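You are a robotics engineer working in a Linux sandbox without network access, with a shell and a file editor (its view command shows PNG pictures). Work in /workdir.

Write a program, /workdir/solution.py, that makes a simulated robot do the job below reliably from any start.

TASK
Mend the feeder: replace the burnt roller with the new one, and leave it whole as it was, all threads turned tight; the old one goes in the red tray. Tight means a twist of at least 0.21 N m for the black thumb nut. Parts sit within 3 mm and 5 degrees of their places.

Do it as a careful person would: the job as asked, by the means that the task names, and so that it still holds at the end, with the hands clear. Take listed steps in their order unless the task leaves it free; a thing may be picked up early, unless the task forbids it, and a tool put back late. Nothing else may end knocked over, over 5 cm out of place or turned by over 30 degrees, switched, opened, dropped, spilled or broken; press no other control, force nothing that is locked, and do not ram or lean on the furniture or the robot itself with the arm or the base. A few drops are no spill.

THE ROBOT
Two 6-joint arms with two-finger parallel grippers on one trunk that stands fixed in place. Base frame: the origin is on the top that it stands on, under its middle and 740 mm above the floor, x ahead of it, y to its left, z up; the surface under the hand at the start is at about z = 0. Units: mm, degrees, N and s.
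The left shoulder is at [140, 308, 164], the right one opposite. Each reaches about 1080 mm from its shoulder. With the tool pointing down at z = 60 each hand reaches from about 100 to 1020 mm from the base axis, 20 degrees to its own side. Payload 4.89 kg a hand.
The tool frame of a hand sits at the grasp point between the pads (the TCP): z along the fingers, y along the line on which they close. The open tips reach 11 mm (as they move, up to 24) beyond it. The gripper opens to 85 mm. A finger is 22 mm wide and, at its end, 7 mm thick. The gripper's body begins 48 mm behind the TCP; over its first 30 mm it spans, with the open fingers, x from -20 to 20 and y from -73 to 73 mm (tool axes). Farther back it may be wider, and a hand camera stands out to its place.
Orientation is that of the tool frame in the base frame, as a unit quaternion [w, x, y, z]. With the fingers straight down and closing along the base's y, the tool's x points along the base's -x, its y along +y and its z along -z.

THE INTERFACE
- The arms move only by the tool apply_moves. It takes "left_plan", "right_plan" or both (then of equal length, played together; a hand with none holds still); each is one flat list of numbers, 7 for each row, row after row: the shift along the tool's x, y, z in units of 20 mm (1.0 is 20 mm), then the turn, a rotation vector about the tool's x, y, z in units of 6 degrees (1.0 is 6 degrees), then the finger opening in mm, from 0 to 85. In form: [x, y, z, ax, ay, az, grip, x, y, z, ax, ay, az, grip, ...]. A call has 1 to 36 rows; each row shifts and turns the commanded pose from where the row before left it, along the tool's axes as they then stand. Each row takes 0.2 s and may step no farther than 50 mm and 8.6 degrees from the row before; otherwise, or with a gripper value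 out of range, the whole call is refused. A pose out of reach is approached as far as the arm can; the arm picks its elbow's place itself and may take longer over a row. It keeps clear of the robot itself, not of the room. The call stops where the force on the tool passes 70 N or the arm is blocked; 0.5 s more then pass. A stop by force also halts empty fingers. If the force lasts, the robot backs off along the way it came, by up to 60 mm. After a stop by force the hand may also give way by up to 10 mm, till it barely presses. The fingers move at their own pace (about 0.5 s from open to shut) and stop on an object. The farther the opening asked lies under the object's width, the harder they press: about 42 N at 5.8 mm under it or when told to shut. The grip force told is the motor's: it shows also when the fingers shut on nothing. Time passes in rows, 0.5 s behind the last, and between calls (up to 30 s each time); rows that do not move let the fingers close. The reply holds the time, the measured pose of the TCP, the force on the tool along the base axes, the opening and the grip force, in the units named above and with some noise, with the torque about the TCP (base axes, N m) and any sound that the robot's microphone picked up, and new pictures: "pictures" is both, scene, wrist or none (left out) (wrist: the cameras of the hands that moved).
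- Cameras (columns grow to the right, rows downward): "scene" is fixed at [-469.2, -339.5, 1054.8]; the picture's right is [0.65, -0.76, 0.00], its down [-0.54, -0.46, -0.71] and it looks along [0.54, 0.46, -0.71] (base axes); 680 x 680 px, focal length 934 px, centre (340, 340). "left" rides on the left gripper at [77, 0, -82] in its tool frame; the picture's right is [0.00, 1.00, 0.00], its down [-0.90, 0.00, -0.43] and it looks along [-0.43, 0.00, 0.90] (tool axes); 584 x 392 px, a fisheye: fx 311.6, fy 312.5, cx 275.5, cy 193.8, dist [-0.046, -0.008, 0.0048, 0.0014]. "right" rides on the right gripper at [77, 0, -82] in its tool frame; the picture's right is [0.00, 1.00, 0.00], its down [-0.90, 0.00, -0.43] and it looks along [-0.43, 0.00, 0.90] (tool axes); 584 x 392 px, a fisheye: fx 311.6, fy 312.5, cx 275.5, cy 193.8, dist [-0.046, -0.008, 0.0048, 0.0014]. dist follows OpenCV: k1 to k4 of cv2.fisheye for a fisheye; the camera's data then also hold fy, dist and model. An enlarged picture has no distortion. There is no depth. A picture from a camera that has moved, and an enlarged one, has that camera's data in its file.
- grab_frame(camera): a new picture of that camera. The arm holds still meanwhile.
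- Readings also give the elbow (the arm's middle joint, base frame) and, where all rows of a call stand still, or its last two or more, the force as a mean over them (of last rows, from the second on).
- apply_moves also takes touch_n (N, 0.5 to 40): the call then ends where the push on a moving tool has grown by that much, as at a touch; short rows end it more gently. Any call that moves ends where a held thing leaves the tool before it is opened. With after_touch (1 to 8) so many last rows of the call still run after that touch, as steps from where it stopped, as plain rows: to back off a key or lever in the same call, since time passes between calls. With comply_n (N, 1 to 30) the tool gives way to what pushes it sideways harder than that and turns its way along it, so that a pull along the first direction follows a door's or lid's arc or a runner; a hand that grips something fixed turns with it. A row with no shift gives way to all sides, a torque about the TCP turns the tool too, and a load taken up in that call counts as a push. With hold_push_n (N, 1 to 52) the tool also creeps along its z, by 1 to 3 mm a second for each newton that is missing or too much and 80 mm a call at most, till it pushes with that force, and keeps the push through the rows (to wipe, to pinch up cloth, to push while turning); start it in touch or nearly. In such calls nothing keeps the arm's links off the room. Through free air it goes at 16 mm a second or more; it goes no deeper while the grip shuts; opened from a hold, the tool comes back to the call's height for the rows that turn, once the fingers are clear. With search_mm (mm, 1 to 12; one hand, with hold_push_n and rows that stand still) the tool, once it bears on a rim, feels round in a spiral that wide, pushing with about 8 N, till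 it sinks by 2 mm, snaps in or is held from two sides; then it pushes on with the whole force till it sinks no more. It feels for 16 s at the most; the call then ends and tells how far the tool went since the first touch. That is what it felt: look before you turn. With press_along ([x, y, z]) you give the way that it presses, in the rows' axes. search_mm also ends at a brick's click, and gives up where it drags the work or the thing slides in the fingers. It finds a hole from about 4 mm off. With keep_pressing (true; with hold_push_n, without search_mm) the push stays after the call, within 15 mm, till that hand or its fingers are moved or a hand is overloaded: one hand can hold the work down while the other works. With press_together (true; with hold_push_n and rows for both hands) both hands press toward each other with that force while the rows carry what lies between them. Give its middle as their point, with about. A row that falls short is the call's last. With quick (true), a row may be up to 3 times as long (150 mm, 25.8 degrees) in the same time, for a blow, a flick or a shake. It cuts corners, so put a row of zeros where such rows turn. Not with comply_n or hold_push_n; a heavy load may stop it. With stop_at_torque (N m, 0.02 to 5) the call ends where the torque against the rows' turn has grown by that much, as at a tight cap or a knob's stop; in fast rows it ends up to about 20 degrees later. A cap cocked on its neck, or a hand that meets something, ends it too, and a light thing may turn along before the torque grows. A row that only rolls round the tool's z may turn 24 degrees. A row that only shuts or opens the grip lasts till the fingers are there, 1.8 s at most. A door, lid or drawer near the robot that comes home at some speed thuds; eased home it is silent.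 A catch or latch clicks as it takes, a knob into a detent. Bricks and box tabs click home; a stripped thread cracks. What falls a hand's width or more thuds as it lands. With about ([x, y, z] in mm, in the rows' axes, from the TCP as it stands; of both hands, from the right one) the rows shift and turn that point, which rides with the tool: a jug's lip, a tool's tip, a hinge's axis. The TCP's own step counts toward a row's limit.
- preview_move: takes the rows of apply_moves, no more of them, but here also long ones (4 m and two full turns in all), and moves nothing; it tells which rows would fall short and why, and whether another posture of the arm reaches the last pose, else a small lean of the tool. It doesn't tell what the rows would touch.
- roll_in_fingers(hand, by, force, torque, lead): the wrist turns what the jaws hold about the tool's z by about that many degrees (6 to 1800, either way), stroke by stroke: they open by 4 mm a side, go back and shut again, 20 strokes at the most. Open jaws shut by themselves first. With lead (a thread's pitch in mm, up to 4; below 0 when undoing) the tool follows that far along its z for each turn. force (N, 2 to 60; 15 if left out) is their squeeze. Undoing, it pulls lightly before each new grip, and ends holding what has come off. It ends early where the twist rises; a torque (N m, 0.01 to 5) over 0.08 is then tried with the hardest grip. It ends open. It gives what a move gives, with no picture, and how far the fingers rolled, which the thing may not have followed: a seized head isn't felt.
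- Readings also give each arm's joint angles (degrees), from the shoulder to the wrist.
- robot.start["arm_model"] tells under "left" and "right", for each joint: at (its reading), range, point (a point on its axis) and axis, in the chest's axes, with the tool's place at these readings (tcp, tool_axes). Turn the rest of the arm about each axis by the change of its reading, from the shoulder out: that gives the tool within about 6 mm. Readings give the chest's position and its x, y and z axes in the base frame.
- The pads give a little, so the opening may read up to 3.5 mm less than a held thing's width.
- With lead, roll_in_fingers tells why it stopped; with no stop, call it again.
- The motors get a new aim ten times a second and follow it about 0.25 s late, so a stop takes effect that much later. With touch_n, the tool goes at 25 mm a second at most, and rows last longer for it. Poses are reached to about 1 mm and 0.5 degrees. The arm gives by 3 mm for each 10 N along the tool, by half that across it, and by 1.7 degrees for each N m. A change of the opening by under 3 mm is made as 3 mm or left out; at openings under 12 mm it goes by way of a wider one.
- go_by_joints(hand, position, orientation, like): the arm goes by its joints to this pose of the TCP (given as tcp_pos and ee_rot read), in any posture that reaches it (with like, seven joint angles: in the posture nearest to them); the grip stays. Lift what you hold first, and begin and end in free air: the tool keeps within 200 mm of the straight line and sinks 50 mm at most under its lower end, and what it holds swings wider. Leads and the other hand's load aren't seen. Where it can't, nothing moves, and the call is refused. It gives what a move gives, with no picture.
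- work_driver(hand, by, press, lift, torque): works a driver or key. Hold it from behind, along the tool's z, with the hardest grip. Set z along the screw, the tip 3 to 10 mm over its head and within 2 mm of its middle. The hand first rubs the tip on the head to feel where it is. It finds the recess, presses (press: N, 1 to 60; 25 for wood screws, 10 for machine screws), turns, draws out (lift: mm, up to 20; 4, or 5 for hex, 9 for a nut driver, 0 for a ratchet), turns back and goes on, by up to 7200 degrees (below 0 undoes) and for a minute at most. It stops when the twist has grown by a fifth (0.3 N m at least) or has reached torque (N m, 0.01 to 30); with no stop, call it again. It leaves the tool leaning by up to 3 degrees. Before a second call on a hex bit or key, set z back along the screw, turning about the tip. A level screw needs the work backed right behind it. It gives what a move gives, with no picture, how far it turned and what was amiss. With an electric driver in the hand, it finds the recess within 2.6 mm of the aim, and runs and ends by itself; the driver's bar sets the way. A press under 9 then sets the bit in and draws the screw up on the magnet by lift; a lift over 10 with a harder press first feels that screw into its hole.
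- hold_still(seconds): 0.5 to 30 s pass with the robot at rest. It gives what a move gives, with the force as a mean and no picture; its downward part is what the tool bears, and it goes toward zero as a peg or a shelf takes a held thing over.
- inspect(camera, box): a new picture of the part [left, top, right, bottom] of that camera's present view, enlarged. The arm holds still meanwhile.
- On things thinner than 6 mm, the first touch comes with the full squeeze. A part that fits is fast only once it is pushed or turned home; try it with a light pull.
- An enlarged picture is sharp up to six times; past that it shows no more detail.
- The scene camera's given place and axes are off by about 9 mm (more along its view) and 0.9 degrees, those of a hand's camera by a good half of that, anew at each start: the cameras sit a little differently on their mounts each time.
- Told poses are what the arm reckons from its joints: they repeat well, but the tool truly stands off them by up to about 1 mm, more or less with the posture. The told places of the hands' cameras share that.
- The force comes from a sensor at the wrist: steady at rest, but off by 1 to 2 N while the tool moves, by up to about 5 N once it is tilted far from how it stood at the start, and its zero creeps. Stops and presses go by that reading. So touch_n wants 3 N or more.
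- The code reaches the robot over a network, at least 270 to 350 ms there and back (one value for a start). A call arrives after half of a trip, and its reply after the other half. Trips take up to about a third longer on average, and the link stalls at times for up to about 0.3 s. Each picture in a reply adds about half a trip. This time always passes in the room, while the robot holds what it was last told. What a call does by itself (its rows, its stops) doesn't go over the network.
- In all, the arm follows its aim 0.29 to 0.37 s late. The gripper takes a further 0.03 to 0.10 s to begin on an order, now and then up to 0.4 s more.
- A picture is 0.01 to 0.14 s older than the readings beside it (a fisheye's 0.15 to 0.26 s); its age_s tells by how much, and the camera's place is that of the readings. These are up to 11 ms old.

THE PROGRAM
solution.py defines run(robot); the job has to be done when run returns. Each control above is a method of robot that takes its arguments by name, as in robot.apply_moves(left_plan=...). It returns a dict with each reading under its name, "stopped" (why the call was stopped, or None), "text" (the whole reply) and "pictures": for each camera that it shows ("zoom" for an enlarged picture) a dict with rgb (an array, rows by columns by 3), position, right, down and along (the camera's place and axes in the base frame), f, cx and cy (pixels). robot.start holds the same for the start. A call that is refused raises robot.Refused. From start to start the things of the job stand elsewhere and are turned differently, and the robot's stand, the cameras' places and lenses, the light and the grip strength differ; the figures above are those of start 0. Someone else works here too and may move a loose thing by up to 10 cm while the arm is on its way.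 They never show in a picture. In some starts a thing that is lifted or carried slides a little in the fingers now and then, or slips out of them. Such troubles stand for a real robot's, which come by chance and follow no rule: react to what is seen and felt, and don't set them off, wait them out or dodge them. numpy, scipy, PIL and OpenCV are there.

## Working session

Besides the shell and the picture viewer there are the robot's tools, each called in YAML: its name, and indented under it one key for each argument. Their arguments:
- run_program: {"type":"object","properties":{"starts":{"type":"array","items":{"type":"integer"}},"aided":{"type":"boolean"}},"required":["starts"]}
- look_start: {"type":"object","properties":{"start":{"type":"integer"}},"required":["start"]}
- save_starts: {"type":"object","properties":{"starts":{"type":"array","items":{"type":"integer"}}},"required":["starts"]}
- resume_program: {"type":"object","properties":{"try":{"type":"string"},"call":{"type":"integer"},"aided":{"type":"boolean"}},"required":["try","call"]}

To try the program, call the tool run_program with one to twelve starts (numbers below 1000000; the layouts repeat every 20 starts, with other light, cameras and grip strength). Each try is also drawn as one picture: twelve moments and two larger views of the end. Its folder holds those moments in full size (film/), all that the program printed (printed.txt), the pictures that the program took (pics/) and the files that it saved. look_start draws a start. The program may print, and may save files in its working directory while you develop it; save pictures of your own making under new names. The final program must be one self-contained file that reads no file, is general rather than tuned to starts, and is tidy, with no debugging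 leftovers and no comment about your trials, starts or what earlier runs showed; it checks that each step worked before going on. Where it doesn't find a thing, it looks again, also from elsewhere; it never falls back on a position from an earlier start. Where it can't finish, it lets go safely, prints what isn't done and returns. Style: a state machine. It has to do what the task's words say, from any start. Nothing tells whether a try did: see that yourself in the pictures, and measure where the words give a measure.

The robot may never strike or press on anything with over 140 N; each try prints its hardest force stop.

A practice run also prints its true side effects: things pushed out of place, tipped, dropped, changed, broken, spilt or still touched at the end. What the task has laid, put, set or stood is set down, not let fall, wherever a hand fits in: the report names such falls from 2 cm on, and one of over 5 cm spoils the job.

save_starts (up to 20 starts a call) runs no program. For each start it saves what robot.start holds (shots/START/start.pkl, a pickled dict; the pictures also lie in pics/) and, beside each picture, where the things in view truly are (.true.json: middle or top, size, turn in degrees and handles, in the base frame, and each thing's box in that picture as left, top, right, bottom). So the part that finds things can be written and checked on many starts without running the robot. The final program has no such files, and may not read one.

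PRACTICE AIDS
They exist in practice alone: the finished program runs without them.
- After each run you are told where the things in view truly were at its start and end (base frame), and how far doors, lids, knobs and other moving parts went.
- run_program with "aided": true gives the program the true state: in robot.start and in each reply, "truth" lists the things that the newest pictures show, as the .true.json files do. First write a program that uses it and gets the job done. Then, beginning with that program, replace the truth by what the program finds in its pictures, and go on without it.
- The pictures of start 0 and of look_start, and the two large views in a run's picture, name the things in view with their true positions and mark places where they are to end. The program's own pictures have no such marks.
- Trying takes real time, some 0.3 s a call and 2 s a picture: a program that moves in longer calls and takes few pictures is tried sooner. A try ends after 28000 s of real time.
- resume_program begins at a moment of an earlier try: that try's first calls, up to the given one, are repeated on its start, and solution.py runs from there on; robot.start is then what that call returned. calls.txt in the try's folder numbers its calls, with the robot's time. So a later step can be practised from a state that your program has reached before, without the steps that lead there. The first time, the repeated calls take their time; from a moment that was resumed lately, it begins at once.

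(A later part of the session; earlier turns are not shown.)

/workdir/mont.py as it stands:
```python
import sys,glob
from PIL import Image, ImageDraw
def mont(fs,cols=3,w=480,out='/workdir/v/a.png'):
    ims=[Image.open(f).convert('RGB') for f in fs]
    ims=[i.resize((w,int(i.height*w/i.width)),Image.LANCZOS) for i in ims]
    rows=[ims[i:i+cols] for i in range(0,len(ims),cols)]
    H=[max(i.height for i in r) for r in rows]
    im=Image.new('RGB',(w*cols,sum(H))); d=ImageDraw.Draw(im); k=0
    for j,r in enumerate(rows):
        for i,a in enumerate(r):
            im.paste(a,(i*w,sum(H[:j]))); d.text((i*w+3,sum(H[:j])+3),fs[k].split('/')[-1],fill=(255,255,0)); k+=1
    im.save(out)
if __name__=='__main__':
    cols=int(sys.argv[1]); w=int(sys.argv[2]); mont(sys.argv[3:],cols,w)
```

run_program:
  starts: [1004,1018,1102,1104,1105,1107,1108,1110,1113,1115,1116,1118]

```text
start 1004: the program ran to its end; ended at 1071 s after 438 calls; force stops 0; side effects: none; picture: runs/039_start1004/film.png
truly, at the start (base frame, mm): metal drive roller middle [270.0, -127.0, 42.0], turned -90.0 degrees; new roller middle [392.0, -204.0, 24.0], turned -19.0 degrees; brass collar middle [270.0, -127.0, 72.0], turned -90.0 degrees; brass collar middle [270.0, -172.0, 72.0], turned -90.0 degrees; bridge bar middle [270.0, -150.0, 83.0], turned -90.0 degrees; orange guard middle [270.0, -150.0, 100.0], turned -90.0 degrees; blue shaft cap middle [270.0, -127.0, 95.0], turned -90.0 degrees; blue shaft cap middle [270.0, -172.0, 95.0], turned -90.0 degrees; black thumb nut middle [270.0, -58.0, 100.0], turned -90.0 degrees; black thumb nut middle [270.0, -242.0, 100.0], turned -90.0 degrees; burnt roller middle [270.0, -172.0, 42.0], turned -90.0 degrees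; scrap top [241.0, -371.0, 4.0], turned -72.0 degrees; leaflet middle [577.0, -274.0, 133.0], turned -81.0 degrees
truly, at the end (base frame, mm): metal drive roller middle [270.0, -127.0, 42.0], turned -90.0 degrees; new roller middle [270.0, -172.0, 42.0], turned 16.0 degrees; brass collar middle [270.0, -127.0, 72.0], turned -90.0 degrees; brass collar middle [270.0, -172.0, 72.0], turned 149.0 degrees; bridge bar middle [270.0, -149.0, 83.0], turned -90.0 degrees; orange guard middle [271.0, -149.0, 100.0], turned -90.0 degrees; blue shaft cap middle [270.0, -127.0, 95.0], turned -90.0 degrees; blue shaft cap middle [270.0, -172.0, 95.0], turned -90.0 degrees; black thumb nut middle [270.0, -58.0, 100.0], turned 66.0 degrees; black thumb nut middle [270.0, -242.0, 100.0], turned -12.0 degrees; burnt roller middle [241.0, -370.0, 28.0], turned -177.0 degrees; scrap top [241.0, -371.0, 4.0], turned -72.0 degrees; red tray middle [241.0, -371.0, 18.0], turned -72.0 degrees; leaflet middle [577.0, -274.0, 133.0], turned -81.0 degrees
The thumb nut is on the table.
The thumb nut is on the table.
The guard is on the table.
The cap is on the table.
The cap is on the table.
The bridge bar is on the table.
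The collar is on the table.
The burnt roller needs another grip to go into the tray.
The burnt roller is in the red tray.
The new roller is on the feeder.
Setback in PICK: the collar is not where it was seen.
Found the collar on the table.
The collar is on the feeder.
The bridge bar is on the feeder.
The cap is on the feeder.
The cap is on the feeder.
The guard is on the feeder.
The thumb nut has slid in the fingers; taking it anew.
Tightened a thumb nut to 0.37 N m.
The thumb nut is on the feeder.
Tightened a thumb nut to 0.30 N m.
The thumb nut is on the feeder.
The feeder is mended.

start 1018: the program ran to its end; ended at 1083 s after 439 calls; force stops 0; side effects: none; picture: runs/039_start1018/film.png
truly, at the start (base frame, mm): metal drive roller middle [140.0, -111.0, 42.0], turned -45.0 degrees; new roller middle [-28.0, -256.0, 24.0], turned 146.0 degrees; brass collar middle [140.0, -111.0, 72.0], turned -45.0 degrees; brass collar middle [171.0, -143.0, 72.0], turned -45.0 degrees; bridge bar middle [156.0, -127.0, 83.0], turned -45.0 degrees; orange guard middle [156.0, -127.0, 100.0], turned -45.0 degrees; blue shaft cap middle [140.0, -111.0, 95.0], turned -45.0 degrees; blue shaft cap middle [171.0, -143.0, 95.0], turned -45.0 degrees; black thumb nut middle [91.0, -62.0, 100.0], turned -45.0 degrees; black thumb nut middle [221.0, -192.0, 100.0], turned -45.0 degrees; burnt roller middle [171.0, -143.0, 42.0], turned -45.0 degrees; scrap top [237.0, -326.0, 4.0], turned -66.0 degrees; leaflet middle [408.0, 26.0, 133.0], turned -35.0 degrees
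truly, at the end (base frame, mm): metal drive roller middle [140.0, -111.0, 42.0], turned -45.0 degrees; new roller middle [171.0, -143.0, 42.0], turned -8.0 degrees; brass collar middle [140.0, -111.0, 72.0], turned -45.0 degrees; brass collar middle [172.0, -143.0, 72.0], turned -45.0 degrees; bridge bar middle [156.0, -127.0, 83.0], turned -45.0 degrees; orange guard middle [156.0, -127.0, 100.0], turned -45.0 degrees; blue shaft cap middle [140.0, -111.0, 95.0], turned -64.0 degrees; blue shaft cap middle [171.0, -143.0, 95.0], turned -45.0 degrees; black thumb nut middle [91.0, -62.0, 100.0], turned -100.0 degrees; black thumb nut middle [221.0, -192.0, 100.0], turned -4.0 degrees; burnt roller middle [240.0, -325.0, 28.0], turned 69.0 degrees; scrap top [237.0, -326.0, 4.0], turned -66.0 degrees; red tray middle [237.0, -326.0, 18.0], turned -66.0 degrees; leaflet middle [408.0, 26.0, 133.0], turned -35.0 degrees
The thumb nut is on the table.
The thumb nut is on the table.
The guard is on the table.
The cap is on the table.
The cap is on the table.
The bridge bar is on the table.
The collar is on the table.
The burnt roller needs another grip to go into the tray.
The burnt roller is in the red tray.
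The new roller is on the feeder.
The collar is on the feeder.
The bridge bar is on the feeder.
The cap is on the feeder.
The cap is on the feeder.
The guard is on the feeder.
Tightened a thumb nut to 0.49 N m.
The thumb nut is on the feeder.
Tightened a thumb nut to 0.32 N m.
The thumb nut is on the feeder.
The feeder is mended.

start 1102: the program ran to its end; ended at 982 s after 391 calls; force stops 0; side effects: none; picture: runs/039_start1102/film.png
truly, at the start (base frame, mm): metal drive roller middle [281.0, -253.0, 42.0], turned -45.0 degrees; new roller middle [317.0, -120.0, 24.0], turned -168.0 degrees; brass collar middle [281.0, -253.0, 72.0], turned -45.0 degrees; brass collar middle [313.0, -285.0, 72.0], turned -45.0 degrees; bridge bar middle [297.0, -269.0, 83.0], turned -45.0 degrees; orange guard middle [297.0, -269.0, 100.0], turned -45.0 degrees; blue shaft cap middle [281.0, -253.0, 95.0], turned -45.0 degrees; blue shaft cap middle [313.0, -285.0, 95.0], turned -45.0 degrees; black thumb nut middle [232.0, -204.0, 100.0], turned -45.0 degrees; black thumb nut middle [362.0, -334.0, 100.0], turned -45.0 degrees; burnt roller middle [313.0, -285.0, 42.0], turned -45.0 degrees; scrap top [268.0, -439.0, 4.0], turned -140.0 degrees; leaflet middle [473.0, -13.0, 133.0], turned -36.0 degrees; red tray middle [268.0, -439.0, 18.0], turned -140.0 degrees
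truly, at the end (base frame, mm): metal drive roller middle [281.0, -253.0, 42.0], turned -45.0 degrees; new roller middle [313.0, -285.0, 42.0], turned 152.0 degrees; brass collar middle [281.0, -253.0, 72.0], turned -45.0 degrees; brass collar middle [313.0, -285.0, 72.0], turned -67.0 degrees; bridge bar middle [297.0, -269.0, 83.0], turned -45.0 degrees; orange guard middle [297.0, -269.0, 100.0], turned -45.0 degrees; blue shaft cap middle [281.0, -253.0, 95.0], turned -26.0 degrees; blue shaft cap middle [313.0, -285.0, 95.0], turned -153.0 degrees; black thumb nut middle [232.0, -204.0, 100.0], turned -134.0 degrees; black thumb nut middle [362.0, -334.0, 100.0], turned -168.0 degrees; burnt roller middle [289.0, -433.0, 28.0], turned -80.0 degrees; scrap top [268.0, -439.0, 4.0], turned -140.0 degrees; red tray middle [268.0, -439.0, 18.0], turned -140.0 degrees
The thumb nut is on the table.
The thumb nut is on the table.
Setback in PARK: the guard slipped out of the fingers.
Found the guard on the table.
The guard is on the table.
The cap is on the table.
The cap is on the table.
The bridge bar is on the table.
The collar is on the table.
The burnt roller is in the red tray.
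The new roller is on the feeder.
The collar is on the feeder.
The bridge bar is on the feeder.
The cap is on the feeder.
The cap is on the feeder.
The guard is on the feeder.
Tightened a thumb nut to 0.34 N m.
The thumb nut is on the feeder.
Tightened a thumb nut to 0.34 N m.
The thumb nut is on the feeder.
The feeder is mended.

start 1104: the program ran to its end; ended at 1006 s after 401 calls; force stops 0; side effects: none; picture: runs/039_start1104/film.png
truly, at the start (base frame, mm): metal drive roller middle [270.0, -127.0, 42.0], turned -90.0 degrees; new roller middle [392.0, -204.0, 24.0], turned -19.0 degrees; bridge bar middle [270.0, -150.0, 83.0], turned -90.0 degrees; orange guard middle [270.0, -150.0, 100.0], turned -90.0 degrees; black thumb nut middle [270.0, -58.0, 100.0], turned -90.0 degrees; black thumb nut middle [270.0, -242.0, 100.0], turned -90.0 degrees; burnt roller middle [270.0, -172.0, 42.0], turned -90.0 degrees; scrap top [241.0, -371.0, 4.0], turned -72.0 degrees; red tray middle [241.0, -371.0, 18.0], turned -72.0 degrees; leaflet middle [577.0, -274.0, 133.0], turned -81.0 degrees
truly, at the end (base frame, mm): metal drive roller middle [270.0, -127.0, 42.0], turned -90.0 degrees; new roller middle [270.0, -172.0, 42.0], turned 10.0 degrees; bridge bar middle [270.0, -150.0, 83.0], turned -90.0 degrees; orange guard middle [271.0, -150.0, 100.0], turned -90.0 degrees; black thumb nut middle [270.0, -58.0, 100.0], turned 64.0 degrees; black thumb nut middle [270.0, -242.0, 100.0], turned -105.0 degrees; burnt roller middle [242.0, -371.0, 28.0], turned -147.0 degrees; scrap top [241.0, -371.0, 4.0], turned -72.0 degrees; red tray middle [241.0, -371.0, 18.0], turned -72.0 degrees; leaflet middle [577.0, -274.0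, 133.0], turned -81.0 degrees
The thumb nut is on the table.
The thumb nut is on the table.
The guard is on the table.
The cap is on the table.
The cap is on the table.
The bridge bar is on the table.
The collar is on the table.
The burnt roller needs another grip to go into the tray.
The burnt roller is in the red tray.
The new roller is on the feeder.
The collar is on the feeder.
The bridge bar is on the feeder.
The cap is on the feeder.
The cap is on the feeder.
The guard is on the feeder.
Tightened a thumb nut to 0.35 N m.
The thumb nut is on the feeder.
Tightened a thumb nut to 0.33 N m.
The thumb nut is on the feeder.
The feeder is mended.

start 1105: the program ran to its end; ended at 986 s after 405 calls; force stops 0; side effects: none; picture: runs/039_start1105/film.png
truly, at the start (base frame, mm): metal drive roller middle [270.0, -228.0, 42.0], turned -90.0 degrees; new roller middle [111.0, -231.0, 24.0], turned -135.0 degrees; bridge bar middle [270.0, -250.0, 83.0], turned -90.0 degrees; orange guard middle [270.0, -250.0, 100.0], turned -90.0 degrees; blue shaft cap middle [270.0, -227.0, 95.0], turned -90.0 degrees; blue shaft cap middle [270.0, -272.0, 95.0], turned -90.0 degrees; black thumb nut middle [270.0, -158.0, 100.0], turned -90.0 degrees; black thumb nut middle [270.0, -342.0, 100.0], turned -90.0 degrees; burnt roller middle [270.0, -272.0, 42.0], turned -90.0 degrees; scrap top [315.0, -520.0, 4.0], turned -63.0 degrees; leaflet middle [551.0, -289.0, 133.0], turned -102.0 degrees; red tray middle [315.0, -520.0, 18.0], turned -63.0 degrees
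truly, at the end (base frame, mm): metal drive roller middle [270.0, -228.0, 42.0], turned -90.0 degrees; new roller middle [270.0, -273.0, 42.0], turned 76.0 degrees; bridge bar middle [270.0, -250.0, 83.0], turned -90.0 degrees; orange guard middle [271.0, -249.0, 100.0], turned -90.0 degrees; black thumb nut middle [270.0, -158.0, 100.0], turned 140.0 degrees; black thumb nut middle [270.0, -342.0, 100.0], turned -172.0 degrees; burnt roller middle [314.0, -521.0, 28.0], turned -138.0 degrees; scrap top [315.0, -520.0, 4.0], turned -63.0 degrees; red tray middle [315.0, -520.0, 18.0], turned -63.0 degrees; leaflet middle [551.0, -289.0, 133.0], turned -102.0 degrees
The thumb nut is on the table.
The thumb nut is on the table.
The guard is on the table.
The cap is on the table.
The cap is on the table.
The bridge bar is on the table.
The collar is on the table.
The burnt roller is in the red tray.
The new roller is on the feeder.
The collar is on the feeder.
The bridge bar is on the feeder.
The cap is on the feeder.
The cap is on the feeder.
The guard is on the feeder.
Tightened a thumb nut to 0.34 N m.
The thumb nut is on the feeder.
Tightened a thumb nut to 0.31 N m.
The thumb nut is on the feeder.
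The feeder is mended.

start 1107: the program ran to its end; ended at 1014 s after 417 calls; force stops 0; side effects: none; picture: runs/039_start1107/film.png
truly, at the start (base frame, mm): metal drive roller middle [281.0, -253.0, 42.0], turned -45.0 degrees; new roller middle [166.0, -112.0, 24.0], turned -101.0 degrees; brass collar middle [281.0, -253.0, 72.0], turned -45.0 degrees; brass collar middle [313.0, -285.0, 72.0], turned -45.0 degrees; bridge bar middle [297.0, -269.0, 83.0], turned -45.0 degrees; orange guard middle [297.0, -269.0, 100.0], turned -45.0 degrees; blue shaft cap middle [281.0, -253.0, 95.0], turned -45.0 degrees; blue shaft cap middle [313.0, -285.0, 95.0], turned -45.0 degrees; black thumb nut middle [232.0, -204.0, 100.0], turned -45.0 degrees; black thumb nut middle [362.0, -334.0, 100.0], turned -45.0 degrees; burnt roller middle [313.0, -285.0, 42.0], turned -45.0 degrees; scrap top [539.0, -389.0, 4.0], turned -75.0 degrees; leaflet middle [451.0, -8.0, 133.0], turned -56.0 degrees; red tray middle [539.0, -389.0, 18.0], turned -75.0 degrees
truly, at the end (base frame, mm): metal drive roller middle [281.0, -253.0, 42.0], turned -45.0 degrees; new roller middle [313.0, -285.0, 42.0], turned -79.0 degrees; brass collar middle [281.0, -253.0, 72.0], turned -45.0 degrees; brass collar middle [313.0, -285.0, 72.0], turned -45.0 degrees; bridge bar middle [297.0, -269.0, 83.0], turned -45.0 degrees; orange guard middle [298.0, -269.0, 100.0], turned -45.0 degrees; blue shaft cap middle [281.0, -253.0, 95.0], turned -45.0 degrees; blue shaft cap middle [313.0, -285.0, 95.0], turned -45.0 degrees; black thumb nut middle [232.0, -204.0, 100.0], turned 133.0 degrees; black thumb nut middle [362.0, -334.0, 100.0], turned -168.0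 degrees; burnt roller middle [539.0, -390.0, 28.0], turned -16.0 degrees; scrap top [539.0, -389.0, 4.0], turned -75.0 degrees; red tray middle [539.0, -389.0, 18.0], turned -75.0 degrees; leaflet middle [451.0, -8.0, 133.0], turned -56.0 degrees
The thumb nut is on the table.
The thumb nut is on the table.
The guard is on the table.
The cap is on the table.
The cap is on the table.
The bridge bar is on the table.
The collar is on the table.
The burnt roller is in the red tray.
Setback in MOUNT: the new roller slipped out of the fingers.
Found the new roller on the table.
The new roller is on the feeder.
The collar is on the feeder.
The bridge bar is on the feeder.
The cap is on the feeder.
The cap is on the feeder.
The guard is on the feeder.
Tightened a thumb nut to 0.33 N m.
The thumb nut is on the feeder.
Tightened a thumb nut to 0.38 N m.
The thumb nut is on the feeder.
The feeder is mended.

start 1108: the program ran to its end; ended at 1000 s after 397 calls; force stops 0; side effects: none; picture: runs/039_start1108/film.png
truly, at the start (base frame, mm): metal drive roller middle [281.0, -253.0, 42.0], turned -45.0 degrees; new roller middle [143.0, -162.0, 24.0], turned 127.0 degrees; brass collar middle [281.0, -253.0, 72.0], turned -45.0 degrees; brass collar middle [313.0, -285.0, 72.0], turned -45.0 degrees; bridge bar middle [297.0, -269.0, 83.0], turned -45.0 degrees; orange guard middle [297.0, -269.0, 100.0], turned -45.0 degrees; blue shaft cap middle [281.0, -253.0, 95.0], turned -45.0 degrees; blue shaft cap middle [313.0, -285.0, 95.0], turned -45.0 degrees; black thumb nut middle [232.0, -204.0, 100.0], turned -45.0 degrees; black thumb nut middle [362.0, -334.0, 100.0], turned -45.0 degrees; burnt roller middle [313.0, -285.0, 42.0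], turned -45.0 degrees; scrap top [295.0, -463.0, 4.0], turned -45.0 degrees; leaflet middle [564.0, -159.0, 133.0], turned -50.0 degrees; red tray middle [295.0, -463.0, 18.0], turned -45.0 degrees
truly, at the end (base frame, mm): metal drive roller middle [281.0, -253.0, 42.0], turned -45.0 degrees; new roller middle [313.0, -284.0, 42.0], turned 97.0 degrees; brass collar middle [281.0, -253.0, 72.0], turned -45.0 degrees; brass collar middle [313.0, -284.0, 72.0], turned -21.0 degrees; bridge bar middle [297.0, -268.0, 83.0], turned -45.0 degrees; orange guard middle [297.0, -270.0, 100.0], turned -45.0 degrees; blue shaft cap middle [281.0, -253.0, 95.0], turned 27.0 degrees; blue shaft cap middle [313.0, -285.0, 95.0], turned -45.0 degrees; black thumb nut middle [232.0, -204.0, 100.0], turned 36.0 degrees; black thumb nut middle [362.0, -334.0, 100.0], turned -165.0 degrees; burnt roller middle [295.0, -465.0, 28.0], turned -107.0 degrees; scrap top [295.0, -463.0, 4.0], turned -45.0 degrees; red tray middle [295.0, -463.0, 18.0], turned -45.0 degrees
The thumb nut is on the table.
The thumb nut is on the table.
The guard is on the table.
The cap is on the table.
The cap is on the table.
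The bridge bar is on the table.
The collar is on the table.
The burnt roller is in the red tray.
The new roller is on the feeder.
The collar is on the feeder.
The bridge bar is on the feeder.
The cap is on the feeder.
The cap is on the feeder.
The guard is on the feeder.
Tightened a thumb nut to 0.30 N m.
The thumb nut is on the feeder.
Tightened a thumb nut to 0.51 N m.
The thumb nut is on the feeder.
The feeder is mended.

start 1110: the program ran to its end; ended at 1050 s after 434 calls; force stops 0; side effects: none; picture: runs/039_start1110/film.png
truly, at the start (base frame, mm): metal drive roller middle [270.0, -27.0, 42.0], turned -90.0 degrees; new roller middle [145.0, -45.0, 24.0], turned 137.0 degrees; brass collar middle [270.0, -27.0, 72.0], turned -90.0 degrees; bridge bar middle [270.0, -50.0, 83.0], turned -90.0 degrees; orange guard middle [270.0, -50.0, 100.0], turned -90.0 degrees; blue shaft cap middle [270.0, -27.0, 95.0], turned -90.0 degrees; blue shaft cap middle [270.0, -72.0, 95.0], turned -90.0 degrees; black thumb nut middle [270.0, 42.0, 100.0], turned -90.0 degrees; black thumb nut middle [270.0, -142.0, 100.0], turned -90.0 degrees; burnt roller middle [270.0, -72.0, 42.0], turned -90.0 degrees; scrap top [246.0, -280.0, 4.0], turned -116.0 degrees; leaflet middle [603.0, -142.0, 133.0], turned -93.0 degrees
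truly, at the end (base frame, mm): new roller middle [270.0, -73.0, 42.0], turned -153.0 degrees; bridge bar middle [270.0, -50.0, 83.0], turned -90.0 degrees; orange guard middle [270.0, -51.0, 100.0], turned -90.0 degrees; black thumb nut middle [270.0, 42.0, 100.0], turned 163.0 degrees; black thumb nut middle [270.0, -142.0, 100.0], turned 1.0 degrees; burnt roller middle [248.0, -282.0, 28.0], turned -177.0 degrees; scrap top [246.0, -280.0, 4.0], turned -116.0 degrees; red tray middle [246.0, -280.0, 18.0], turned -116.0 degrees; leaflet middle [603.0, -142.0, 133.0], turned -93.0 degrees
The thumb nut is on the table.
The thumb nut is on the table.
The guard is on the table.
The cap is on the table.
The cap is on the table.
The bridge bar is on the table.
Setback in PARK: the collar slipped out of the fingers.
Found the collar on the table.
The collar is on the table.
The burnt roller is in the red tray.
The new roller is on the feeder.
Setback in PICK: the collar slipped out of the fingers.
Found the collar on the table.
The collar is on the feeder.
The bridge bar is on the feeder.
The cap is on the feeder.
The cap is on the feeder.
The guard is on the feeder.
The thumb nut has slid in the fingers; taking it anew.
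Tightened a thumb nut to 0.50 N m.
The thumb nut is on the feeder.
Tightened a thumb nut to 0.31 N m.
The thumb nut is on the feeder.
The feeder is mended.

start 1113: the program ran to its end; ended at 1067 s after 415 calls; force stops 0; side effects: none; picture: runs/039_start1113/film.png
truly, at the start (base frame, mm): metal drive roller middle [270.0, 72.0, 42.0], turned -90.0 degrees; new roller middle [141.0, 56.0, 24.0], turned 6.0 degrees; brass collar middle [270.0, 72.0, 72.0], turned -90.0 degrees; brass collar middle [270.0, 28.0, 72.0], turned -90.0 degrees; bridge bar middle [270.0, 50.0, 83.0], turned -90.0 degrees; orange guard middle [270.0, 50.0, 100.0], turned -90.0 degrees; black thumb nut middle [270.0, 142.0, 100.0], turned -90.0 degrees; black thumb nut middle [270.0, -42.0, 100.0], turned -90.0 degrees; burnt roller middle [270.0, 28.0, 42.0], turned -90.0 degrees; scrap top [296.0, -214.0, 4.0], turned -83.0 degrees; leaflet middle [603.0, -22.0, 133.0], turned -106.0 degrees; red tray middle [296.0, -214.0, 18.0], turned -83.0 degrees
truly, at the end (base frame, mm): metal drive roller middle [270.0, 72.0, 42.0], turned -90.0 degrees; new roller middle [270.0, 27.0, 42.0], turned 63.0 degrees; bridge bar middle [270.0, 50.0, 83.0], turned -90.0 degrees; orange guard middle [270.0, 50.0, 100.0], turned -90.0 degrees; blue shaft cap middle [270.0, 72.0, 95.0], turned -71.0 degrees; blue shaft cap middle [270.0, 27.0, 95.0], turned -110.0 degrees; black thumb nut middle [270.0, 142.0, 100.0], turned 169.0 degrees; black thumb nut middle [270.0, -42.0, 100.0], turned -30.0 degrees; burnt roller middle [295.0, -214.0, 28.0], turned -159.0 degrees; scrap top [296.0, -214.0, 4.0], turned -83.0 degrees; red tray middle [296.0, -214.0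, 18.0], turned -83.0 degrees; leaflet middle [603.0, -22.0, 133.0], turned -106.0 degrees
The thumb nut is on the table.
The thumb nut is on the table.
The guard is on the table.
The cap is on the table.
The cap is on the table.
The bridge bar is on the table.
The collar is on the table.
The burnt roller is in the red tray.
The new roller is on the feeder.
The collar is on the feeder.
The bridge bar is on the feeder.
The cap is on the feeder.
The cap is on the feeder.
Setback in PICK: the guard is not where it was seen.
Found the guard on the table.
The guard is on the feeder.
Tightened a thumb nut to 0.34 N m.
The thumb nut is on the feeder.
Tightened a thumb nut to 0.31 N m.
The thumb nut is on the feeder.
The feeder is mended.

start 1115: the program ran to its end; ended at 988 s after 380 calls; force stops 0; side effects: none; picture: runs/039_start1115/film.png
truly, at the start (base frame, mm): metal drive roller middle [270.0, 72.0, 42.0], turned -90.0 degrees; new roller middle [255.0, 275.0, 24.0], turned -41.0 degrees; brass collar middle [270.0, 72.0, 72.0], turned -90.0 degrees; brass collar middle [270.0, 28.0, 72.0], turned -90.0 degrees; bridge bar middle [270.0, 50.0, 83.0], turned -90.0 degrees; orange guard middle [270.0, 50.0, 100.0], turned -90.0 degrees; blue shaft cap middle [270.0, 73.0, 95.0], turned -90.0 degrees; blue shaft cap middle [270.0, 28.0, 95.0], turned -90.0 degrees; black thumb nut middle [270.0, 142.0, 100.0], turned -90.0 degrees; black thumb nut middle [270.0, -42.0, 100.0], turned -90.0 degrees; burnt roller middle [270.0, 28.0, 42.0], turned -90.0 degrees; scrap top [136.0, -91.0, 4.0], turned -58.0 degrees; leaflet middle [666.0, 161.0, 133.0], turned -91.0 degrees
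truly, at the end (base frame, mm): metal drive roller middle [270.0, 72.0, 42.0], turned -90.0 degrees; new roller middle [270.0, 28.0, 42.0], turned -82.0 degrees; brass collar middle [270.0, 72.0, 72.0], turned -90.0 degrees; brass collar middle [270.0, 27.0, 72.0], turned 23.0 degrees; bridge bar middle [270.0, 50.0, 83.0], turned -90.0 degrees; orange guard middle [270.0, 49.0, 100.0], turned -90.0 degrees; blue shaft cap middle [270.0, 72.0, 95.0], turned -89.0 degrees; blue shaft cap middle [270.0, 27.0, 95.0], turned -90.0 degrees; black thumb nut middle [270.0, 142.0, 100.0], turned 170.0 degrees; black thumb nut middle [270.0, -42.0, 100.0], turned -70.0 degrees; burnt roller middle [139.0, -90.0, 28.0], turned -117.0 degrees; scrap top [136.0, -91.0, 4.0], turned -58.0 degrees; red tray middle [136.0, -91.0, 18.0], turned -58.0 degrees
The thumb nut is on the table.
The thumb nut is on the table.
The guard is on the table.
The cap is on the table.
The cap is on the table.
The bridge bar is on the table.
The collar is on the table.
The burnt roller is in the red tray.
The new roller is on the feeder.
The collar is on the feeder.
The bridge bar is on the feeder.
The cap is on the feeder.
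The cap is on the feeder.
The guard is on the feeder.
Tightened a thumb nut to 0.31 N m.
The thumb nut is on the feeder.
Tightened a thumb nut to 0.33 N m.
The thumb nut is on the feeder.
The feeder is mended.

start 1116: the program ran to its end; ended at 957 s after 382 calls; force stops 0; side effects: none; picture: runs/039_start1116/film.png
truly, at the start (base frame, mm): metal drive roller middle [270.0, 72.0, 42.0], turned -90.0 degrees; new roller middle [377.0, 285.0, 24.0], turned 127.0 degrees; brass collar middle [270.0, 72.0, 72.0], turned -90.0 degrees; brass collar middle [270.0, 28.0, 72.0], turned -90.0 degrees; bridge bar middle [270.0, 50.0, 83.0], turned -90.0 degrees; orange guard middle [270.0, 50.0, 100.0], turned -90.0 degrees; blue shaft cap middle [270.0, 73.0, 95.0], turned -90.0 degrees; blue shaft cap middle [270.0, 28.0, 95.0], turned -90.0 degrees; black thumb nut middle [270.0, 142.0, 100.0], turned -90.0 degrees; black thumb nut middle [270.0, -42.0, 100.0], turned -90.0 degrees; burnt roller middle [270.0, 28.0, 42.0], turned -90.0 degrees; scrap top [127.0, -83.0, 4.0], turned -109.0 degrees; leaflet middle [654.0, 145.0, 133.0], turned -85.0 degrees
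truly, at the end (base frame, mm): metal drive roller middle [270.0, 72.0, 42.0], turned -90.0 degrees; new roller middle [270.0, 28.0, 42.0], turned 132.0 degrees; brass collar middle [270.0, 72.0, 72.0], turned -90.0 degrees; brass collar middle [270.0, 27.0, 72.0], turned -115.0 degrees; bridge bar middle [270.0, 50.0, 83.0], turned -90.0 degrees; orange guard middle [270.0, 49.0, 100.0], turned -90.0 degrees; blue shaft cap middle [270.0, 27.0, 95.0], turned -90.0 degrees; black thumb nut middle [270.0, 142.0, 100.0], turned 172.0 degrees; black thumb nut middle [270.0, -42.0, 100.0], turned -76.0 degrees; burnt roller middle [129.0, -85.0, 28.0], turned -169.0 degrees; scrap top [127.0, -83.0, 4.0], turned -109.0 degrees; red tray middle [127.0, -83.0, 18.0], turned -109.0 degrees
The thumb nut is on the table.
The thumb nut is on the table.
The guard is on the table.
The cap is on the table.
The cap is on the table.
The bridge bar is on the table.
The collar is on the table.
The burnt roller is in the red tray.
The new roller is on the feeder.
The collar is on the feeder.
The bridge bar is on the feeder.
The cap is on the feeder.
The cap is on the feeder.
The guard is on the feeder.
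Tightened a thumb nut to 0.40 N m.
The thumb nut is on the feeder.
Tightened a thumb nut to 0.35 N m.
The thumb nut is on the feeder.
The feeder is mended.

start 1118: the program ran to its end; ended at 1241 s after 507 calls; force stops 1, the hardest at 98 N; side effects: none; picture: runs/039_start1118/film.png
truly, at the start (base frame, mm): metal drive roller middle [140.0, -111.0, 42.0], turned -45.0 degrees; new roller middle [-28.0, -256.0, 24.0], turned 146.0 degrees; bridge bar middle [156.0, -127.0, 83.0], turned -45.0 degrees; orange guard middle [156.0, -127.0, 100.0], turned -45.0 degrees; black thumb nut middle [91.0, -62.0, 100.0], turned -45.0 degrees; black thumb nut middle [221.0, -192.0, 100.0], turned -45.0 degrees; burnt roller middle [171.0, -143.0, 42.0], turned -45.0 degrees; scrap top [237.0, -326.0, 4.0], turned -66.0 degrees; leaflet middle [408.0, 26.0, 133.0], turned -35.0 degrees; red tray middle [237.0, -326.0, 18.0], turned -66.0 degrees
truly, at the end (base frame, mm): metal drive roller middle [140.0, -111.0, 42.0], turned -45.0 degrees; new roller middle [172.0, -143.0, 42.0], turned 177.0 degrees; bridge bar middle [156.0, -128.0, 83.0], turned -45.0 degrees; orange guard middle [156.0, -127.0, 100.0], turned -45.0 degrees; blue shaft cap middle [140.0, -111.0, 95.0], turned -65.0 degrees; blue shaft cap middle [171.0, -143.0, 95.0], turned -45.0 degrees; black thumb nut middle [91.0, -62.0, 100.0], turned -102.0 degrees; black thumb nut middle [221.0, -192.0, 100.0], turned 8.0 degrees; burnt roller middle [240.0, -325.0, 28.0], turned -140.0 degrees; scrap top [237.0, -326.0, 4.0], turned -66.0 degrees; red tray middle [237.0, -326.0, 18.0], turned -66.0 degrees; leaflet middle [408.0, 26.0, 133.0], turned -35.0 degrees
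Setback in SURVEY: the left arm did not get there: stopped in row 6 (left hand): the arm was blocked; the commanded pose is now the measured one.
Setback in SURVEY: the left arm did not get there: stopped in row 9 (left hand): the arm was blocked; the commanded pose is now the measured one.
Setback in SURVEY: the left arm did not get there: stopped in row 5 (left hand): the arm was blocked (forearm on something outside); the commanded pose is now the measured one.
Setback in SURVEY: the left arm did not get there: stopped in row 14 (left hand): the force on the tool passed its limit at 98 N (the readings are from after the stop); the commanded pose is now the measured one.
Setback in SURVEY: the left arm did not get there: stopped in row 14 (left hand): the arm was blocked; the commanded pose is now the measured one.
The thumb nut is on the table.
Setback in PARK: the thumb nut slipped out of the fingers.
Found the thumb nut on the table.
The thumb nut is on the table.
The guard is on the table.
The cap is on the table.
The cap is on the table.
The bridge bar is on the table.
The collar is on the table.
The burnt roller needs another grip to go into the tray.
The burnt roller is in the red tray.
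The new roller is on the feeder.
The collar is on the feeder.
The bridge bar is on the feeder.
The cap is on the feeder.
The cap is on the feeder.
The guard is on the feeder.
Tightened a thumb nut to 0.31 N m.
The thumb nut is on the feeder.
Tightened a thumb nut to 0.31 N m.
The thumb nut is on the feeder.
The feeder is mended.
```

```bash
cd /workdir; head -62 runs/039_start1118/calls.txt | tr '\n' ';'; echo; ls runs/039_start1118/pics/*.png | head -16 | xargs -n1 basename | tr '\n' ' '; for f in $(ls runs/039_start1118/pics/*.json | head -12); do echo $f $(cut -c1-140 $f); done; python3 mont.py 4 470 $(ls runs/039_start1118/pics/*.png | head -12); ls runs/039_start1118/film
```

```text
1 1.8 s apply_moves;2 3.0 s apply_moves;3 3.4 s preview_move;4 7.1 s apply_moves;5 7.5 s grab_frame;6 8.2 s preview_move;7 12.2 s apply_moves;8 12.6 s grab_frame;9 15.9 s preview_move;10 17.9 s apply_moves;11 20.0 s apply_moves;12 21.2 s apply_moves;13 22.4 s apply_moves;14 23.6 s apply_moves;15 23.9 s preview_move;16 25.9 s apply_moves;17 26.3 s grab_frame;18 26.9 s preview_move;19 28.9 s apply_moves;20 29.3 s grab_frame;21 35.0 s preview_move;22 37.5 s apply_moves;23 39.7 s apply_moves;24 40.9 s apply_moves;25 42.0 s apply_moves;26 43.2 s apply_moves;27 43.6 s preview_move;28 45.6 s apply_moves;29 46.0 s grab_frame;30 46.6 s preview_move;31 48.6 s apply_moves;32 49.0 s grab_frame;33 56.4 s preview_move;34 58.2 s apply_moves;35 59.9 s apply_moves;36 61.1 s apply_moves;37 62.3 s apply_moves;38 63.4 s apply_moves;39 63.8 s preview_move;40 65.8 s apply_moves;41 66.2 s grab_frame;42 66.8 s preview_move;43 68.8 s apply_moves;44 69.1 s grab_frame;45 78.1 s preview_move;46 81.7 s apply_moves;47 83.8 s apply_moves;48 84.9 s apply_moves;49 86.1 s apply_moves;50 87.7 s apply_moves;51 88.1 s preview_move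;52 90.1 s apply_moves;53 90.4 s grab_frame;54 91.1 s preview_move;55 94.1 s apply_moves;56 94.5 s grab_frame;57 105.6 s preview_move;58 109.1 s apply_moves;59 111.1 s apply_moves;60 112.3 s apply_moves;61 113.5 s apply_moves;62 115.1 s apply_moves;
000_left.png 000_right.png 000_scene.png 006_left.png 010_right.png 021_left.png 025_right.png 036_right.png 040_left.png 051_left.png 055_right.png 067_right.png 070_left.png 081_right.png 085_left.png 092_right.png runs/039_start1118/pics/000_left.json {"position": [308.9, -43.9, 381.7], "right": [0.0011, 1.0, 0.0011], "down": [0.9024, -0.0015, 0.431], "along": [0.431, 0.0006, -0.9024], "f"
runs/039_start1118/pics/000_right.json {"position": [325.4, -442.6, 464.0], "right": [-0.0004, 1.0, -0.0004], "down": [0.9029, 0.0006, 0.4297], "along": [0.4297, -0.0002, -0.9029]
runs/039_start1118/pics/000_scene.json {"position": [-677.0, -136.7, 876.1], "right": [-0.147, -0.9891, 0.0], "down": [-0.6492, 0.0965, -0.7545], "along": [0.7463, -0.1109, -0.656
runs/039_start1118/pics/006_left.json {"position": [225.2, 199.7, 516.9], "right": [-0.0003, 1.0, -0.0027], "down": [1.0, 0.0003, 0.0086], "along": [0.0086, -0.0027, -1.0], "f":
runs/039_start1118/pics/010_right.json {"position": [225.9, -199.9, 515.1], "right": [-0.0019, 1.0, -0.0032], "down": [1.0, 0.0019, 0.0077], "along": [0.0077, -0.0032, -1.0], "f":
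runs/039_start1118/pics/021_left.json {"position": [225.4, 199.4, 516.9], "right": [0.0023, 1.0, 0.002], "down": [1.0, -0.0023, 0.0092], "along": [0.0092, 0.002, -1.0], "f": 311.
runs/039_start1118/pics/025_right.json {"position": [225.9, -199.9, 515.1], "right": [-0.0019, 1.0, -0.0032], "down": [1.0, 0.0019, 0.0078], "along": [0.0078, -0.0032, -1.0], "f":
runs/039_start1118/pics/036_right.json {"position": [225.9, -199.9, 515.1], "right": [-0.0019, 1.0, -0.0032], "down": [1.0, 0.002, 0.0078], "along": [0.0078, -0.0032, -1.0], "f":
runs/039_start1118/pics/040_left.json {"position": [225.9, 199.0, 516.6], "right": [-0.0021, 1.0, 0.0037], "down": [1.0, 0.0021, 0.0026], "along": [0.0026, 0.0037, -1.0], "f": 31
runs/039_start1118/pics/051_left.json {"position": [226.0, 199.6, 516.0], "right": [-0.0027, 1.0, 0.0016], "down": [1.0, 0.0027, 0.0059], "along": [0.0059, 0.0017, -1.0], "f": 31
runs/039_start1118/pics/055_right.json {"position": [225.8, -199.9, 515.1], "right": [-0.0021, 1.0, -0.0032], "down": [1.0, 0.0021, 0.0078], "along": [0.0078, -0.0032, -1.0], "f":
runs/039_start1118/pics/067_right.json {"position": [225.9, -199.9, 515.1], "right": [-0.0019, 1.0, -0.0032], "down": [1.0, 0.002, 0.0078], "along": [0.0078, -0.0032, -1.0], "f":
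00_0s.png
01_35s.png
02_78s.png
03_134s.png
04_218s.png
05_310s.png
06_388s.png
07_540s.png
08_761s.png
09_943s.png
10_1108s.png
11_1241s.png
```

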